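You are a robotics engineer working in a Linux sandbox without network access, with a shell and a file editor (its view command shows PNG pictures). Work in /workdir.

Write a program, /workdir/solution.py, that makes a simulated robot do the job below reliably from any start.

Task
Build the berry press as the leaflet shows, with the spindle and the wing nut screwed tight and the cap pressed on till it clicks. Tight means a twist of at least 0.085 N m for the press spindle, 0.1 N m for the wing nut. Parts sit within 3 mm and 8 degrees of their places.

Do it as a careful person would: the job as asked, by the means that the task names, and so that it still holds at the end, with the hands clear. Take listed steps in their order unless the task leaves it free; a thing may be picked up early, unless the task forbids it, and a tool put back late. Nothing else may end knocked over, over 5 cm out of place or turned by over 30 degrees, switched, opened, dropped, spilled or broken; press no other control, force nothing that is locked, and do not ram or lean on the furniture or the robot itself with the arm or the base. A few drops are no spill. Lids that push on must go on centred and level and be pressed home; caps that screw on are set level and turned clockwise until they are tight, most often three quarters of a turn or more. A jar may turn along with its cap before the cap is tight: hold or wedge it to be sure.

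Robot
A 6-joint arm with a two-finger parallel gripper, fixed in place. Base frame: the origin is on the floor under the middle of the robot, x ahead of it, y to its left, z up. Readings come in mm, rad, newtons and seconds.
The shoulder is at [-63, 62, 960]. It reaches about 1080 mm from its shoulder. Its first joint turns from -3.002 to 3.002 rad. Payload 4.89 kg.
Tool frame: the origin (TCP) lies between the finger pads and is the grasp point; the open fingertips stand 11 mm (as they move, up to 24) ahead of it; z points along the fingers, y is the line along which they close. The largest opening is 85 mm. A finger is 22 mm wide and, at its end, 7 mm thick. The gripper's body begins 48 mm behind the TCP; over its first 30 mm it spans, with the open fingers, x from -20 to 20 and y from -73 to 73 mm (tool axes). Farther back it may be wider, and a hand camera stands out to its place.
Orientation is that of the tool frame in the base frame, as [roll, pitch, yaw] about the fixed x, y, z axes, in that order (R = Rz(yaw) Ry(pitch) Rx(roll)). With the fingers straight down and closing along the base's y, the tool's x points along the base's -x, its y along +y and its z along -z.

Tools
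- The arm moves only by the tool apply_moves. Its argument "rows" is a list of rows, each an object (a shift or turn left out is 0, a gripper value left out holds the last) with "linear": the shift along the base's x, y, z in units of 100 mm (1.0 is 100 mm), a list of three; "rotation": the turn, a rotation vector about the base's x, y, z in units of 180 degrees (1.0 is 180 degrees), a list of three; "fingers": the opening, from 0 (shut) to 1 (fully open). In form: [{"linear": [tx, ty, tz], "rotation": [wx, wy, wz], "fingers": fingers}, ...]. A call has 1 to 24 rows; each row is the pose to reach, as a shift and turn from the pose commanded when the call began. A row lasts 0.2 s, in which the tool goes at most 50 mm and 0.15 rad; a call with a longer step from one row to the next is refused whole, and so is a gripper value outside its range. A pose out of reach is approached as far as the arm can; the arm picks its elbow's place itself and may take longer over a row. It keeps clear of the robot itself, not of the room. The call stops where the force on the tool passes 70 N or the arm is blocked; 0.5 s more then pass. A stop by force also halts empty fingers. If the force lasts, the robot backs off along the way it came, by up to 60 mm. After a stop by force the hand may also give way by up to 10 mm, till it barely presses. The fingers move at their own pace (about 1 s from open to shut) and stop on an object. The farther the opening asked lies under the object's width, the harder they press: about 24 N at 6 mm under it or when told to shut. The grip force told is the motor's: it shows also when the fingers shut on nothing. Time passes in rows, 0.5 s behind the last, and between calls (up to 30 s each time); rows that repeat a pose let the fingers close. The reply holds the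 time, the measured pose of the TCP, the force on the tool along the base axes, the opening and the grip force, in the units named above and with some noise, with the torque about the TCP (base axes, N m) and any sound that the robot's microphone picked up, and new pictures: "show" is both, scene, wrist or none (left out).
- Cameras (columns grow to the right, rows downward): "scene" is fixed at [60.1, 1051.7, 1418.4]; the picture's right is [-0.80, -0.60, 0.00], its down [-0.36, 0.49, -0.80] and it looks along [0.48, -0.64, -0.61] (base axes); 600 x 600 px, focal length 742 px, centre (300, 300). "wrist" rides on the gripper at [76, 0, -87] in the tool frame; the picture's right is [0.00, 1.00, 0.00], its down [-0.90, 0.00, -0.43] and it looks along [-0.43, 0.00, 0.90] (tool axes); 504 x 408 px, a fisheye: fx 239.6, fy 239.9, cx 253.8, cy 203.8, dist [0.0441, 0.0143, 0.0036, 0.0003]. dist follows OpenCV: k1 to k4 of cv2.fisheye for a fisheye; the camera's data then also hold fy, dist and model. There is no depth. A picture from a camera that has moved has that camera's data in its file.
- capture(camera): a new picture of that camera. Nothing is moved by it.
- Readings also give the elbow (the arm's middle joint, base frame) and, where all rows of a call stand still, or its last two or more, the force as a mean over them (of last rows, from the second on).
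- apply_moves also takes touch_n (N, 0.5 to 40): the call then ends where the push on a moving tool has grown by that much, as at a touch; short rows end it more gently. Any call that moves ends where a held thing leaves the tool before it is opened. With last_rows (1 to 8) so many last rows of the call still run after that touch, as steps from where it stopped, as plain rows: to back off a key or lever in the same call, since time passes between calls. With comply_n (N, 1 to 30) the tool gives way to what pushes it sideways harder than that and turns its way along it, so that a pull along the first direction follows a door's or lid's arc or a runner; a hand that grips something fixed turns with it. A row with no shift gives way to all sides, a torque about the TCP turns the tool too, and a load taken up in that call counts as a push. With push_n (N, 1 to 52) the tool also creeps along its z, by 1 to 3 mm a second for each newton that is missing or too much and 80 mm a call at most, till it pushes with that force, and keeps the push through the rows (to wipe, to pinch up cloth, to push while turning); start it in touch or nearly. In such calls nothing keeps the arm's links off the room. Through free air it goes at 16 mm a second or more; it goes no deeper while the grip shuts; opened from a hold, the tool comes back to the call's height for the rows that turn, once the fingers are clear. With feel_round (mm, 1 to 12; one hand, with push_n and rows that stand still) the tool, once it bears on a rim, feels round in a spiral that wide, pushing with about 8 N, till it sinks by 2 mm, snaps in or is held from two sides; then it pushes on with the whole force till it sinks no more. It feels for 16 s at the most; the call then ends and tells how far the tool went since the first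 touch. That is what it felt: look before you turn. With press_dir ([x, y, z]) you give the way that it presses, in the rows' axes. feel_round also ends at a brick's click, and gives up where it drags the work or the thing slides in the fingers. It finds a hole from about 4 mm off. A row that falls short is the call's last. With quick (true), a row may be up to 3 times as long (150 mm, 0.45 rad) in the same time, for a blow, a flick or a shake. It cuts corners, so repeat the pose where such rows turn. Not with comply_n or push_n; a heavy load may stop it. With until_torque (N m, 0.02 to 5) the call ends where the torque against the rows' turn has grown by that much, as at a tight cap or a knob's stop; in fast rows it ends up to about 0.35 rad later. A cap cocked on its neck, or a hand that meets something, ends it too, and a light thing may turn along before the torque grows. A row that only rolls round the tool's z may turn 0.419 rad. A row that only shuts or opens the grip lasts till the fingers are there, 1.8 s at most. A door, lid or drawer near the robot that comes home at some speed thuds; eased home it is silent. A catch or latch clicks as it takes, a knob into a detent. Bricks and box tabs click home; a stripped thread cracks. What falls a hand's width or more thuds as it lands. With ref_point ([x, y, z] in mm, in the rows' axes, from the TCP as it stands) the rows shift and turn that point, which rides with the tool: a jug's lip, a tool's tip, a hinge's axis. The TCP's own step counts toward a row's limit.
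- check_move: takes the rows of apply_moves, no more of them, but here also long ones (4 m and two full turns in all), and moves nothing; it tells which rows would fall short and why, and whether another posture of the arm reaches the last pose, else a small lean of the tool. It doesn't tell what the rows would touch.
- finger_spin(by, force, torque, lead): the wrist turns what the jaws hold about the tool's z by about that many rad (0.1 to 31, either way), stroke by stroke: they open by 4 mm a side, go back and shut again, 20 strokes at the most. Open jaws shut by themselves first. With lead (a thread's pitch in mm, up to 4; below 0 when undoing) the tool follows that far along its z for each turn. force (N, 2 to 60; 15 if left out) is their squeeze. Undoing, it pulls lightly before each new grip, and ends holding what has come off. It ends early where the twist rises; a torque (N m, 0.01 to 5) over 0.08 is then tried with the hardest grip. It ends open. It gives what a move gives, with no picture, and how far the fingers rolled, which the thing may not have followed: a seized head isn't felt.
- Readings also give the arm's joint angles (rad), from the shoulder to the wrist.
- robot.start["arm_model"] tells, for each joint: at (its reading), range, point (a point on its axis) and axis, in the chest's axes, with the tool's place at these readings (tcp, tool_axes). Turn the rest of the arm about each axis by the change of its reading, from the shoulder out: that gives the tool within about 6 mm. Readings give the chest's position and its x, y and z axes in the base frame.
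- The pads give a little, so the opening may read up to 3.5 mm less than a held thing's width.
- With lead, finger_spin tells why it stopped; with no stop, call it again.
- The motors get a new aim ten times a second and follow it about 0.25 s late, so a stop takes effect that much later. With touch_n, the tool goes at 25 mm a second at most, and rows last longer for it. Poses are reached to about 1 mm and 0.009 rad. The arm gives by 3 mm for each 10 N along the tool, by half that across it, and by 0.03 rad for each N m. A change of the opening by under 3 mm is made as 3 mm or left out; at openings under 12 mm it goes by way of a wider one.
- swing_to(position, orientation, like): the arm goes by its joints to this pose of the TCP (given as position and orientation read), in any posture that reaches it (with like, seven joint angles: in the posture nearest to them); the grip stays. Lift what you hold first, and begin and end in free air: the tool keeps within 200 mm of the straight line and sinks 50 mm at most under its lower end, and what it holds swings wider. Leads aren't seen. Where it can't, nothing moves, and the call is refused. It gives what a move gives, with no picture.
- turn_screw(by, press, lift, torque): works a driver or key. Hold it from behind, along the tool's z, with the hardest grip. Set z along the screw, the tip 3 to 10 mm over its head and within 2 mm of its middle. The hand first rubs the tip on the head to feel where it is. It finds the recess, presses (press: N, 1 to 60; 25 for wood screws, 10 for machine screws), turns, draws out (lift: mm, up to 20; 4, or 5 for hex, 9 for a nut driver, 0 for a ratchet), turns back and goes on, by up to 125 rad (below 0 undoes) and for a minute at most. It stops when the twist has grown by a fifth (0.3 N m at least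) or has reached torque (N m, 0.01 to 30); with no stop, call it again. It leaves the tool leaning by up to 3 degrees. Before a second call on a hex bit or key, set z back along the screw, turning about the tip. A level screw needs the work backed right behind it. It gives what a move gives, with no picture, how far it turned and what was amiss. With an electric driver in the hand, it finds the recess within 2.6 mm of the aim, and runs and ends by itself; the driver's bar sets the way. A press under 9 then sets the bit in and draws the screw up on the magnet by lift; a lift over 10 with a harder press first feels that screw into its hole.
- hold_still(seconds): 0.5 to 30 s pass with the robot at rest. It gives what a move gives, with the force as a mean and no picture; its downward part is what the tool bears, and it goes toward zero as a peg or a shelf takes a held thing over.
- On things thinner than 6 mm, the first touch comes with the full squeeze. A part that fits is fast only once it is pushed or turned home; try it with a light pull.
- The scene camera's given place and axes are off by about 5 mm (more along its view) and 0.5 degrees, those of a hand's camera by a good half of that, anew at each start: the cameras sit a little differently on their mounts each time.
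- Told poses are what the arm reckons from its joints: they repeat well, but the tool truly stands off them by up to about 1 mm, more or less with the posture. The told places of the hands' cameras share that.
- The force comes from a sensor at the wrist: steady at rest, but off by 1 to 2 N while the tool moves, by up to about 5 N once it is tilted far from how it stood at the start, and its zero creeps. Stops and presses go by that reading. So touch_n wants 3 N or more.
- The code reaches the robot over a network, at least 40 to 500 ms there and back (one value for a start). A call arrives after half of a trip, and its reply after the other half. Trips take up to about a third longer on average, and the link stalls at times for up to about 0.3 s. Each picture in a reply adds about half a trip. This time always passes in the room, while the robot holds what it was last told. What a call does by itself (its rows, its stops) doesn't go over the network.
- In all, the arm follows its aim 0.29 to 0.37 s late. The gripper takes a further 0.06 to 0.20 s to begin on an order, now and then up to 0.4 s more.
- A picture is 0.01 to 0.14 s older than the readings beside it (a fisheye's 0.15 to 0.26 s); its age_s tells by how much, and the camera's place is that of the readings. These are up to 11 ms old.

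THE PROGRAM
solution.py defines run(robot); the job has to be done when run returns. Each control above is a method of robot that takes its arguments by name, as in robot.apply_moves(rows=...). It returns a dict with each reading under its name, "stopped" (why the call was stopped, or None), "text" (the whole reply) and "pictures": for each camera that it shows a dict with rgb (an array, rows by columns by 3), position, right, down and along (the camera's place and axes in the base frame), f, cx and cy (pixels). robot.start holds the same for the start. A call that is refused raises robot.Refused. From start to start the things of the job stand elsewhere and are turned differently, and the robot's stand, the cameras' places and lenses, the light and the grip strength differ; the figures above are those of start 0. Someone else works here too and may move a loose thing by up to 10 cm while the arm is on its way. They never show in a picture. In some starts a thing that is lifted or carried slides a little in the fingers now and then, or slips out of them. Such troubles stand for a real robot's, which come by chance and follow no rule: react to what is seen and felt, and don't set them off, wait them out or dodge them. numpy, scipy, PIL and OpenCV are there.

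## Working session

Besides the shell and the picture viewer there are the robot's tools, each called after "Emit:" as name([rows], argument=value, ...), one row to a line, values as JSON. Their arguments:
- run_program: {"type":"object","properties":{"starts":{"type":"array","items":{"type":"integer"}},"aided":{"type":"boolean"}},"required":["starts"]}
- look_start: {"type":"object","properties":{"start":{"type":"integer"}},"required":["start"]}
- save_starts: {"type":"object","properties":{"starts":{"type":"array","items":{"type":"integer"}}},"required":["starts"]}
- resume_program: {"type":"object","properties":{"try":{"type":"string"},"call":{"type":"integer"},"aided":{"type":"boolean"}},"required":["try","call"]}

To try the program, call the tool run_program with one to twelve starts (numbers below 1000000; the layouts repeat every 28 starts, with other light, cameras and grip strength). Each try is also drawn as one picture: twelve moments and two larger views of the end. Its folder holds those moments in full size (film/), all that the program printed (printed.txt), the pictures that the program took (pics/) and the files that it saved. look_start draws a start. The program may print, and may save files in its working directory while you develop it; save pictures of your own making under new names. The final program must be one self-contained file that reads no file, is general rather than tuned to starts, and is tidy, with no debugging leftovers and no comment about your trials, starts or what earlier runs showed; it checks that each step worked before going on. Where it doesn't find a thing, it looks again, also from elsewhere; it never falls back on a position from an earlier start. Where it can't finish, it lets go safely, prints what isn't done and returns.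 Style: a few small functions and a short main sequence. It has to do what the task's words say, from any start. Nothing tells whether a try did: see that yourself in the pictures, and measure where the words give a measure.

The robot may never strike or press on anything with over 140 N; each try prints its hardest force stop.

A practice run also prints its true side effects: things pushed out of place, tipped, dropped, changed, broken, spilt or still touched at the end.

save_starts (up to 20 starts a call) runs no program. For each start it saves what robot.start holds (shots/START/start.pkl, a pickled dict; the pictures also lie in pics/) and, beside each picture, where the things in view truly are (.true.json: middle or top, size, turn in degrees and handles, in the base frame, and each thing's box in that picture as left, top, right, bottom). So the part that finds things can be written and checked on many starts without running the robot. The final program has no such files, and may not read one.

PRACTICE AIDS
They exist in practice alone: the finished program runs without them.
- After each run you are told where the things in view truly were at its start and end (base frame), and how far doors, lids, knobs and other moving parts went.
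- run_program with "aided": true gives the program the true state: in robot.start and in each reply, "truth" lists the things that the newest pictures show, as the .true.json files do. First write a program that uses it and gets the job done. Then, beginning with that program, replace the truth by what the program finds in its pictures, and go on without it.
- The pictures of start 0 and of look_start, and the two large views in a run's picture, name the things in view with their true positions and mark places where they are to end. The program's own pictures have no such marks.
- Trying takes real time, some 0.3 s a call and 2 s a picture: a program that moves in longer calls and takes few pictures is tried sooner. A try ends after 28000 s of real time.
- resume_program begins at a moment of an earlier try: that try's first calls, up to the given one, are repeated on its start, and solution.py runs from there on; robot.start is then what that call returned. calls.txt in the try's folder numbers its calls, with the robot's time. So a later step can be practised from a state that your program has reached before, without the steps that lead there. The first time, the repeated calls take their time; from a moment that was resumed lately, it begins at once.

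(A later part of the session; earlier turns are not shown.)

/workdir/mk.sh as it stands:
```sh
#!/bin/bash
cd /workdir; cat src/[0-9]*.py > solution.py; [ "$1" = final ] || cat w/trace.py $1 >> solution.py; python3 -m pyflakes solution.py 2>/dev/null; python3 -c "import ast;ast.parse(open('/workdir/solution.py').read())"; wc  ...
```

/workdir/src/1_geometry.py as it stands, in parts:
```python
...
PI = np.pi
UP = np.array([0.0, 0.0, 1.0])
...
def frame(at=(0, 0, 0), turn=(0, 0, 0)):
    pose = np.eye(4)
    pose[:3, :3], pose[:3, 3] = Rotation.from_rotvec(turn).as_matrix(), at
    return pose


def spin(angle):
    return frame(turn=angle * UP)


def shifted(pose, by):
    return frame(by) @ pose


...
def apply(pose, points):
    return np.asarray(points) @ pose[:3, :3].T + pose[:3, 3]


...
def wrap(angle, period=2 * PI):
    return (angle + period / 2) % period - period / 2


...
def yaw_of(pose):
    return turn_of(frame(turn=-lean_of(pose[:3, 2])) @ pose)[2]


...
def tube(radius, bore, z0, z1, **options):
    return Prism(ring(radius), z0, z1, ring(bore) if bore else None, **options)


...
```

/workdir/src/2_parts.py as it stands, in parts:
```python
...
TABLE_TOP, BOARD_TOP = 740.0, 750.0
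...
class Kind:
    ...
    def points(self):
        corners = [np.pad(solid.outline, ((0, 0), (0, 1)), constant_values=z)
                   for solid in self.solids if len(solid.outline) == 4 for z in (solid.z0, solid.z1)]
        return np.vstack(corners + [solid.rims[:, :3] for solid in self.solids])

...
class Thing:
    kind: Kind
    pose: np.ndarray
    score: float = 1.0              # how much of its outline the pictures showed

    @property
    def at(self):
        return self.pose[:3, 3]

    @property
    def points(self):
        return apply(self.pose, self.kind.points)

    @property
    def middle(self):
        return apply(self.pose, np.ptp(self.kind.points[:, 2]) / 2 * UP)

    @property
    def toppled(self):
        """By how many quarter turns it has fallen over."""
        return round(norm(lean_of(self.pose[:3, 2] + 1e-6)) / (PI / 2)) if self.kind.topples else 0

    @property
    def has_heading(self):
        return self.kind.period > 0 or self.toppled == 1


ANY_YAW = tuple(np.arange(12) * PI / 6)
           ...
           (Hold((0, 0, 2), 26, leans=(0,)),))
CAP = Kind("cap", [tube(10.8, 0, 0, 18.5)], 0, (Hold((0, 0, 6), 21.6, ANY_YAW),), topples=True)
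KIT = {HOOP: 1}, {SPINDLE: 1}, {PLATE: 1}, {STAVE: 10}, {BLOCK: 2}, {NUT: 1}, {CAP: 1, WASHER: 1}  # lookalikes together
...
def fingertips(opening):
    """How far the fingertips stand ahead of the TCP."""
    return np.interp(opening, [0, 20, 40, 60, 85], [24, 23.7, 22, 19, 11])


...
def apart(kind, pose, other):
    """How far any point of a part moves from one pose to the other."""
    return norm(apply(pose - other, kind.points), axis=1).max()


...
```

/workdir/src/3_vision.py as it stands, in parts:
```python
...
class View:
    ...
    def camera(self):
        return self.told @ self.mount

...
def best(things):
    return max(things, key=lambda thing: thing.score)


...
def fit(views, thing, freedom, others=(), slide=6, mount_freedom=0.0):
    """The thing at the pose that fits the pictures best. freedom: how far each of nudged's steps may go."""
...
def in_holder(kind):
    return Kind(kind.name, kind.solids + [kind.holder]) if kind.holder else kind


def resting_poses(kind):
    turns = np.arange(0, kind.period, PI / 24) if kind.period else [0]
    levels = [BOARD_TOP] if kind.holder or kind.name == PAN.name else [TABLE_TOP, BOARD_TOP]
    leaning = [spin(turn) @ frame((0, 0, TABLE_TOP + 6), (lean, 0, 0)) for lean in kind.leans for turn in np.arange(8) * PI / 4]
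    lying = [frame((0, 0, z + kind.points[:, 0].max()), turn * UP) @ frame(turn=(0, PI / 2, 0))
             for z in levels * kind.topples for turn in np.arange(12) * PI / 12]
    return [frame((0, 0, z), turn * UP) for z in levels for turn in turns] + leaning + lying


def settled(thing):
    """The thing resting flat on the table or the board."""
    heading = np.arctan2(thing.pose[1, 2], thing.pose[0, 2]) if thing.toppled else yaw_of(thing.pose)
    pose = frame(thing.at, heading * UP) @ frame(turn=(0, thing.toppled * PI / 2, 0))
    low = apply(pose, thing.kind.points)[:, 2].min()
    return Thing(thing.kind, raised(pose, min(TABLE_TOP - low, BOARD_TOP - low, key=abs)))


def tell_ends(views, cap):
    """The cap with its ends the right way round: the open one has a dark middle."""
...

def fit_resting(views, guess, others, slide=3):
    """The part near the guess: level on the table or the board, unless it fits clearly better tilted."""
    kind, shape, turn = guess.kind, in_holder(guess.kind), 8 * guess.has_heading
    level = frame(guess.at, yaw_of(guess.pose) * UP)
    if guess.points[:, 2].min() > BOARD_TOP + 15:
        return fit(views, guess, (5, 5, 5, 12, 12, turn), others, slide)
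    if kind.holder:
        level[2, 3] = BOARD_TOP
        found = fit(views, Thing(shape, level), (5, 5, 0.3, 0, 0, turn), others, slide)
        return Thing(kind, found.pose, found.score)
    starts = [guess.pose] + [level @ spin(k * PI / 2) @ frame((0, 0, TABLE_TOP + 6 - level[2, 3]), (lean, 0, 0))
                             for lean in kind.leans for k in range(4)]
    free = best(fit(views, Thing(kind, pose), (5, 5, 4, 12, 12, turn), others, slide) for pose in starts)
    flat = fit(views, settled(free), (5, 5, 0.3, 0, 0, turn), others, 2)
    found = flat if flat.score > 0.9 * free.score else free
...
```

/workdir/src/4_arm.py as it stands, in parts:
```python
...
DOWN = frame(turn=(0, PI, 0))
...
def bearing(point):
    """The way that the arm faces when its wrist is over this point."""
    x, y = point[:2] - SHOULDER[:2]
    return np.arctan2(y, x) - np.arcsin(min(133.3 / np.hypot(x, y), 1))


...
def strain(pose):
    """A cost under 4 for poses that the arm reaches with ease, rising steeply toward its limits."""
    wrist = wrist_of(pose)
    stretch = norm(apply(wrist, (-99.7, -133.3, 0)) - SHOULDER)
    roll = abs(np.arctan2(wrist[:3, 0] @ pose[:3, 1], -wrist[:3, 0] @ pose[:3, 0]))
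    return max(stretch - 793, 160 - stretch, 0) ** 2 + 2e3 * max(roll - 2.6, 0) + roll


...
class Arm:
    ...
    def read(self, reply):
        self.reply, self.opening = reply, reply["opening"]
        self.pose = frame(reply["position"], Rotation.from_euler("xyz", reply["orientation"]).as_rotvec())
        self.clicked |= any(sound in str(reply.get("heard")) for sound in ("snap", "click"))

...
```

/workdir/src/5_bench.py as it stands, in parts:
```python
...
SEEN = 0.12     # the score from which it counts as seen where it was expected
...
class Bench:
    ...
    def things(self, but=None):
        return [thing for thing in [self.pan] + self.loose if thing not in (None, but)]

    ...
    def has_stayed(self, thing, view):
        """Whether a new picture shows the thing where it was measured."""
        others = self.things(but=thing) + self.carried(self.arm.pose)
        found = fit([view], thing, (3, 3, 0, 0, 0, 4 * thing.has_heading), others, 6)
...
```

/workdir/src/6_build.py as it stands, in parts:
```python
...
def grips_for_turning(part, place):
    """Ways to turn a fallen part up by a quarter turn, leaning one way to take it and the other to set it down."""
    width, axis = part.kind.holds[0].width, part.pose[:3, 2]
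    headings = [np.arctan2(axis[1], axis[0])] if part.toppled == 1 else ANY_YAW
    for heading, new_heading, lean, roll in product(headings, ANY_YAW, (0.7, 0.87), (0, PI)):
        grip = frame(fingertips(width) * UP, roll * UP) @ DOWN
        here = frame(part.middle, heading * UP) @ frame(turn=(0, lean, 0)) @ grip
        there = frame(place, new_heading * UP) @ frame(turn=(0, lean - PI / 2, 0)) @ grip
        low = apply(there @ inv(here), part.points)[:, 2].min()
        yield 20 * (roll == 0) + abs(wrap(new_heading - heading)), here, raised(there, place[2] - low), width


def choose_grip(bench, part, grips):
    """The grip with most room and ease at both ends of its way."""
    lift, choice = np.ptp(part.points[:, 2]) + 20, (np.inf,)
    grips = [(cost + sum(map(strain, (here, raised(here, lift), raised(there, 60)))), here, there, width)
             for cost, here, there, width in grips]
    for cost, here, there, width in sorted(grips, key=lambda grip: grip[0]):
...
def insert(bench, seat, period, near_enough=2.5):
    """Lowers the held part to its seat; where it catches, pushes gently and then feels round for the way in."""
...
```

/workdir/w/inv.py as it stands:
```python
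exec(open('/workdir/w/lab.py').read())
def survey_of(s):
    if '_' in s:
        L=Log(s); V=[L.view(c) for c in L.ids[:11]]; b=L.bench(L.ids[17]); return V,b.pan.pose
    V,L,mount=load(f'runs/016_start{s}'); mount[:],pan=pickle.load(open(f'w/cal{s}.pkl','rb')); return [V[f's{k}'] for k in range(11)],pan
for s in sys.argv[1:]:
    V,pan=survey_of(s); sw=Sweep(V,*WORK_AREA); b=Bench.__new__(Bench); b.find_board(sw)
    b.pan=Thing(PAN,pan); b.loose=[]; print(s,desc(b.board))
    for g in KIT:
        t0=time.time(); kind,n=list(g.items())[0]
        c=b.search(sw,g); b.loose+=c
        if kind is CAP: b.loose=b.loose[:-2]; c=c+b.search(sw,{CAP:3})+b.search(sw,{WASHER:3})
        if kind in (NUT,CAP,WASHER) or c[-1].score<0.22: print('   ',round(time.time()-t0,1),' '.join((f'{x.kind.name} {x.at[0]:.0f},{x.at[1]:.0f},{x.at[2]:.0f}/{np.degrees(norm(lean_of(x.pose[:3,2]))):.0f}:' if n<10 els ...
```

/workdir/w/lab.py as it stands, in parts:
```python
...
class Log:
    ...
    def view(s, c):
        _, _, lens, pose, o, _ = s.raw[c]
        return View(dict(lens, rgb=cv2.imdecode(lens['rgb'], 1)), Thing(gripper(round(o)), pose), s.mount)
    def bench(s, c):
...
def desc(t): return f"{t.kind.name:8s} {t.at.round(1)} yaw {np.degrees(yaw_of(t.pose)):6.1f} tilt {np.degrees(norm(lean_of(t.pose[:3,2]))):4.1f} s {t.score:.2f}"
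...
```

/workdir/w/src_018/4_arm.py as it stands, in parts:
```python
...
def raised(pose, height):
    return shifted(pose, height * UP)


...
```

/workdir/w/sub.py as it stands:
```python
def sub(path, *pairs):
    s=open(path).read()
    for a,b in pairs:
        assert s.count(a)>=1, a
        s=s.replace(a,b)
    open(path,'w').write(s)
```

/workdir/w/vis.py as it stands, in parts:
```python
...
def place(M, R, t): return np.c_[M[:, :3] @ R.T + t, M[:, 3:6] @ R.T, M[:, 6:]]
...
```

```bash
cd /workdir && python3 - <<'E'
import sys,re; sys.path.insert(0,'w')
from sub import sub
s=open('src/3_vision.py').read(); i=s.index('def fit_resting(')
s=s[:i]+'''def fit_resting(views, guess, others, slide=3):
    """The part near the guess: flat on the table or the board, unless it fits clearly better tilted."""
    def fit_flat(start, slide):
        return fit(views, start, (5, 5, 0.3, 0, 0, 8 * start.has_heading), others, slide)

    def fit_free(start):
        return fit(views, start, (5, 5, 4, 12, 12, 8 * start.has_heading), others, slide)

    kind, level = guess.kind, frame(guess.at, yaw_of(guess.pose) * UP)
    if guess.points[:, 2].min() > BOARD_TOP + 15:
        return fit_free(guess)
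    if kind.holder:
        found = fit_flat(Thing(in_holder(kind), raised(level, BOARD_TOP - level[2, 3])), slide)
        return Thing(kind, found.pose, found.score)
    if kind.topples:
        ways = [Thing(kind, pose) for pose in resting_poses(kind)[::2]]
        ways = [settled(Thing(kind, shifted(way.pose, guess.middle - way.middle))) for way in ways]
        guess = best(fit_flat(way, slide) for way in ways)
    leaning = [level @ spin(k * PI / 2) @ frame((0, 0, TABLE_TOP + 6 - level[2, 3]), (lean, 0, 0))
               for lean in kind.leans for k in range(4)]
    free = best(fit_free(Thing(kind, pose)) for pose in [guess.pose] + leaning)
    flat = fit_flat(settled(free), 2)
    found = flat if flat.score > 0.85 * free.score else free
    return tell_ends(views, found) if kind is CAP else found
'''
open('src/3_vision.py','w').write(s)
sub('src/3_vision.py',('''    lying = [frame((0, 0, z + kind.points[:, 0].max()), turn * UP) @ frame(turn=(0, PI / 2, 0))
             for z in levels * kind.topples for turn in np.arange(12) * PI / 12]
''','''    lying = [frame((0, 0, TABLE_TOP + 5 + kind.points[:, 0].max()), turn * UP) @ frame(turn=(0, PI / 2, 0))
             for turn in np.arange(12 * kind.topples) * PI / 12]
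'''))
sub('src/2_parts.py',('tube(10.8, 0, 0, 18.5)','tube(10.5, 0, 0, 18.5)'))
sub('src/4_arm.py',('160 - stretch','175 - stretch'))
sub('src/5_bench.py',('''        return found.score > SEEN and apart(thing.kind, found.pose, thing.pose) < 2.5''',
'''        sight = thing.middle - view.camera[:3, 3]
        return found.score > SEEN and norm(np.cross(found.points - thing.points, sight), axis=1).max() < 2.5 * norm(sight)'''))
sub('src/6_build.py',('''    """Ways to turn a fallen part up by a quarter turn, leaning one way to take it and the other to set it down."""
    width, axis = part.kind.holds[0].width, part.pose[:3, 2]
    headings = [np.arctan2(axis[1], axis[0])] if part.toppled == 1 else ANY_YAW
    for heading, new_heading, lean, roll in product(headings, ANY_YAW, (0.7, 0.87), (0, PI)):
        grip = frame(fingertips(width) * UP, roll * UP) @ DOWN
        here = frame(part.middle, heading * UP) @ frame(turn=(0, lean, 0)) @ grip
        there = frame(place, new_heading * UP) @ frame(turn=(0, lean - PI / 2, 0)) @ grip
        low = apply(there @ inv(here), part.points)[:, 2].min()
        yield 20 * (roll == 0) + abs(wrap(new_heading - heading)), here, raised(there, place[2] - low), width
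''','''    """Ways to turn a fallen part up by a quarter turn, leaning one way to take it and the other to set it down.
    Failing that, ways to lay it down where the hand can come at it."""
    def way(cost, heading, new_heading, lean, new_lean, roll, depth):
        width = np.ptp(part.kind.points[:, 2]) if roll % PI else part.kind.holds[0].width
        grip = frame((fingertips(width) - depth) * UP, roll * UP) @ DOWN
        here = frame(part.middle, heading * UP) @ frame(turn=(0, lean, 0)) @ grip
        there = frame(place, new_heading * UP) @ frame(turn=(0, new_lean, 0)) @ grip
        low = apply(there @ inv(here), part.points)[:, 2].min()
        return cost + abs(wrap(new_heading - heading)), here, raised(there, place[2] - low), width

    headings = [yaw_of(part.pose)] if part.toppled == 1 else ANY_YAW
    for heading, new_heading, lean, roll in product(headings, ANY_YAW, (0.7, 0.87), (0, PI)):
        yield way(20 * (roll == 0), heading, new_heading, lean, lean - PI / 2, roll, 0)
    for roll in np.arange(4 * (part.toppled == 1)) * PI / 2:
        yield way(200, headings[0], bearing(place) - PI / 2, 0, 0, roll, 5)
'''),('headings = [yaw_of(part.pose)] if','headings = [part.heading] if'))
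sub('src/2_parts.py',('''    @property
    def has_heading(self):''','''    @property
    def heading(self):
        return np.arctan2(self.pose[1, 2], self.pose[0, 2]) if self.toppled else yaw_of(self.pose)

    @property
    def has_heading(self):'''))
sub('src/3_vision.py',('''    heading = np.arctan2(thing.pose[1, 2], thing.pose[0, 2]) if thing.toppled else yaw_of(thing.pose)
    pose = frame(thing.at, heading * UP)''','''    pose = frame(thing.at, thing.heading * UP)'''))
E
cat > w/t26.py <<'E'
exec(open('w/lab.py').read())
for r,pairs in (('019_start10',((35,37),(48,50),(56,58))),('019_start26',((35,37),(53,55),(66,68),(79,81))),('019_start23',((34,36),)),('019_start21',((35,37),)),('019_start22',((35,37),(42,44),(50,52))),('019_start20',((35,37),(43,45),(51,53)))):
    L=Log(r)
    for p in pairs:
        b=L.bench(p[0]); cap=[t for t in b.loose if t.kind is CAP][0]; V=[L.view(c) for c in p]; t0=time.time()
        f=fit_resting(V,cap,b.things(cap),8); print(r,p,desc(f),f.toppled,'head %.0f'%np.degrees(f.heading),f.middle,round(time.time()-t0,2))
E
python3 w/t26.py > w/o1 2>&1 & python3 w/inv.py 019_start20 019_start22 019_start10 019_start26 > w/o2 2>&1; wait; cat w/o1 w/o2
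```

```text
019_start10 (35, 37) cap      [410.2   2.9 758.7] yaw    0.0 tilt  0.0 s 0.55 2 head 0 [410.23   2.93 749.48] 0.18
019_start10 (48, 50) cap      [480.   85.8 760.6] yaw  120.0 tilt 90.0 s 0.54 1 head 120 [475.37  93.85 760.56] 0.18
019_start10 (56, 58) cap      [479.9  85.8 760.6] yaw  119.5 tilt 90.0 s 0.56 1 head 119 [475.36  93.84 760.58] 0.18
019_start26 (35, 37) cap      [434.6 107.  758.7] yaw   -0.0 tilt  0.0 s 0.54 2 head -0 [434.59 106.97 749.47] 0.18
019_start26 (53, 55) cap      [462.   43.8 758.8] yaw   -0.0 tilt  0.0 s 0.57 2 head -0 [461.96  43.78 749.56] 0.19
019_start26 (66, 68) cap      [430.6 187.5 760.6] yaw  119.4 tilt 90.0 s 0.57 1 head 119 [426.08 195.55 760.59] 0.18
019_start26 (79, 81) cap      [425.2 194.9 749.9] yaw    0.0 tilt  0.0 s 0.67 0 head 0 [425.17 194.91 759.12] 0.18
019_start23 (34, 36) cap      [371.7 140.3 749.8] yaw   -0.0 tilt  0.0 s 0.69 0 head -0 [371.74 140.32 759.04] 0.19
019_start21 (35, 37) cap      [421.2 130.8 739.8] yaw   -0.0 tilt  0.0 s 0.61 0 head -0 [421.18 130.77 749.01] 0.19
019_start22 (35, 37) cap      [363.6  82.5 750.4] yaw   46.4 tilt 90.0 s 0.51 1 head 46 [369.96  89.2  750.44] 0.18
019_start22 (42, 44) cap      [363.6  82.5 750.5] yaw   47.2 tilt 90.0 s 0.54 1 head 47 [369.92  89.3  750.48] 0.18
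019_start22 (50, 52) cap      [363.6  82.6 750.5] yaw   46.9 tilt 90.0 s 0.52 1 head 47 [369.97  89.39 750.47] 0.18
019_start20 (35, 37) cap      [369.9 140.6 750.5] yaw   86.1 tilt 90.0 s 0.51 1 head -94 [369.26 131.38 750.53] 0.18
019_start20 (43, 45) cap      [370.  140.7 750.4] yaw   85.2 tilt 90.0 s 0.51 1 head -95 [369.26 131.44 750.4 ] 0.18
019_start20 (51, 53) cap      [370.  140.5 750.5] yaw   85.7 tilt 90.0 s 0.51 1 head -94 [369.27 131.28 750.5 ] 0.18
019_start20 board    [425.5 519.9 740. ] yaw   -0.0 tilt  0.0 s 0.42
    2.9 0.31 0.30 0.30 0.28 0.28 0.26 0.24 0.23 0.23 0.18
    1.9 wing nut 456,112,740/0:0.39
    17.2 washer 400,266,750/0:0.54 cap 369,140,750/90:0.52 cap 369,140,750/90:0.52 cap 263,322,742/91:0.23 cap 343,715,757/93:0.01 washer 400,266,750/0:0.54 washer 371,133,751/56:0.24 washer 273,325,741/50:0.22
019_start22 board    [425.3 519.6 740. ] yaw   -0.1 tilt  0.0 s 0.38
    2.8 0.30 0.28 0.27 0.25 0.25 0.23 0.23 0.22 0.21 0.19
    1.9 wing nut 306,138,745/11:0.48
    15.8 washer 424,95,740/0:0.60 cap 363,82,750/90:0.50 cap 363,82,750/90:0.50 cap 425,97,759/0:0.33 cap 378,468,751/10:0.24 washer 424,95,740/0:0.60 washer 369,86,747/42:0.26 washer 272,324,740/49:0.23
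019_start10 board    [524.8 419.3 740. ] yaw    0.1 tilt  0.0 s 0.37
    2.6 0.24 0.24 0.23 0.23 0.21 0.21 0.21 0.20 0.19 0.18
    1.8 wing nut 388,153,750/0:0.41
    14.8 cap 410,2,759/0:0.59 washer 625,58,750/0:0.47 cap 410,2,759/0:0.59 cap 379,226,751/88:0.09 cap 362,296,750/87:0.07 washer 625,58,750/0:0.47 washer 410,5,748/22:0.30 washer 371,614,739/46:0.16
019_start26 board    [424.6 519.2 740. ] yaw    0.1 tilt  0.0 s 0.40
    2.8 0.29 0.28 0.27 0.26 0.25 0.23 0.22 0.20 0.18 0.17
    1.9 wing nut 353,134,743/10:0.49
    17.1 washer 400,265,750/0:0.59 cap 434,106,759/0:0.44 cap 434,106,759/0:0.44 cap 263,321,742/91:0.24 cap 275,373,750/0:0.08 washer 400,265,750/0:0.59 washer 434,105,745/26:0.28 washer 270,715,737/47:0.17
```

```bash
cd /workdir && python3 - <<'E'
import sys,re; sys.path.insert(0,'w')
from sub import sub
sub('src/3_vision.py',('Kind(kind.name, kind.solids + [kind.holder]) if','Kind(kind.name, kind.solids + [kind.holder], kind.period) if'))
E
python3 w/inv.py 019_start26 > w/o1 2>&1 & python3 w/mock.py 22 26 > w/o2 2>&1; wait; cat w/o1 w/o2; ./mk.sh
```

```text
019_start26 board    [424.6 519.2 740. ] yaw    0.1 tilt  0.0 s 0.40
    1.9 wing nut 353,134,743/10:0.49
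    17.1 washer 400,265,750/0:0.59 cap 434,106,759/0:0.44 cap 434,106,759/0:0.44 cap 263,321,742/91:0.24 cap 275,373,750/0:0.08 washer 400,265,750/0:0.59 washer 434,105,745/26:0.28 washer 270,715,737/47:0.17
The press is built.
22 t 957 calls 340 cpu 14 stretch (806, 'hoop', (np.float64(543.0), np.float64(748.0), np.float64(919.0))) roll 2.41 gap (np.float64(11.3), 'stave') 
    st22/11/10 st9/11/10 st9/0/10 st9/0/10 st9/0/10 st9/0/10 st9/0/10 st9/0/10 st9/0/10 st9/0/10 ho12/0/3 sp14/0/10 pl30/0/10 bl28/0/3 bl28/0/3 wa28/0/3 wi26/0/3 ca22/0/7 ca22/40/1 ca22/0/4
The press is built.
26 t 962 calls 344 cpu 15 stretch (806, 'hoop', (np.float64(543.0), np.float64(748.0), np.float64(919.0))) roll 2.41 gap (np.float64(10.0), 'cap') 
    st22/11/10 st9/11/10 st9/0/10 st9/0/10 st9/0/10 st9/0/10 st9/0/10 st9/0/10 st9/0/10 st9/0/10 ho12/0/3 sp14/0/10 pl30/0/10 bl28/0/3 bl28/0/3 wa28/0/3 wi26/0/3 ca22/40/3 ca22/40/1 ca22/0/4
1222 solution.py
```

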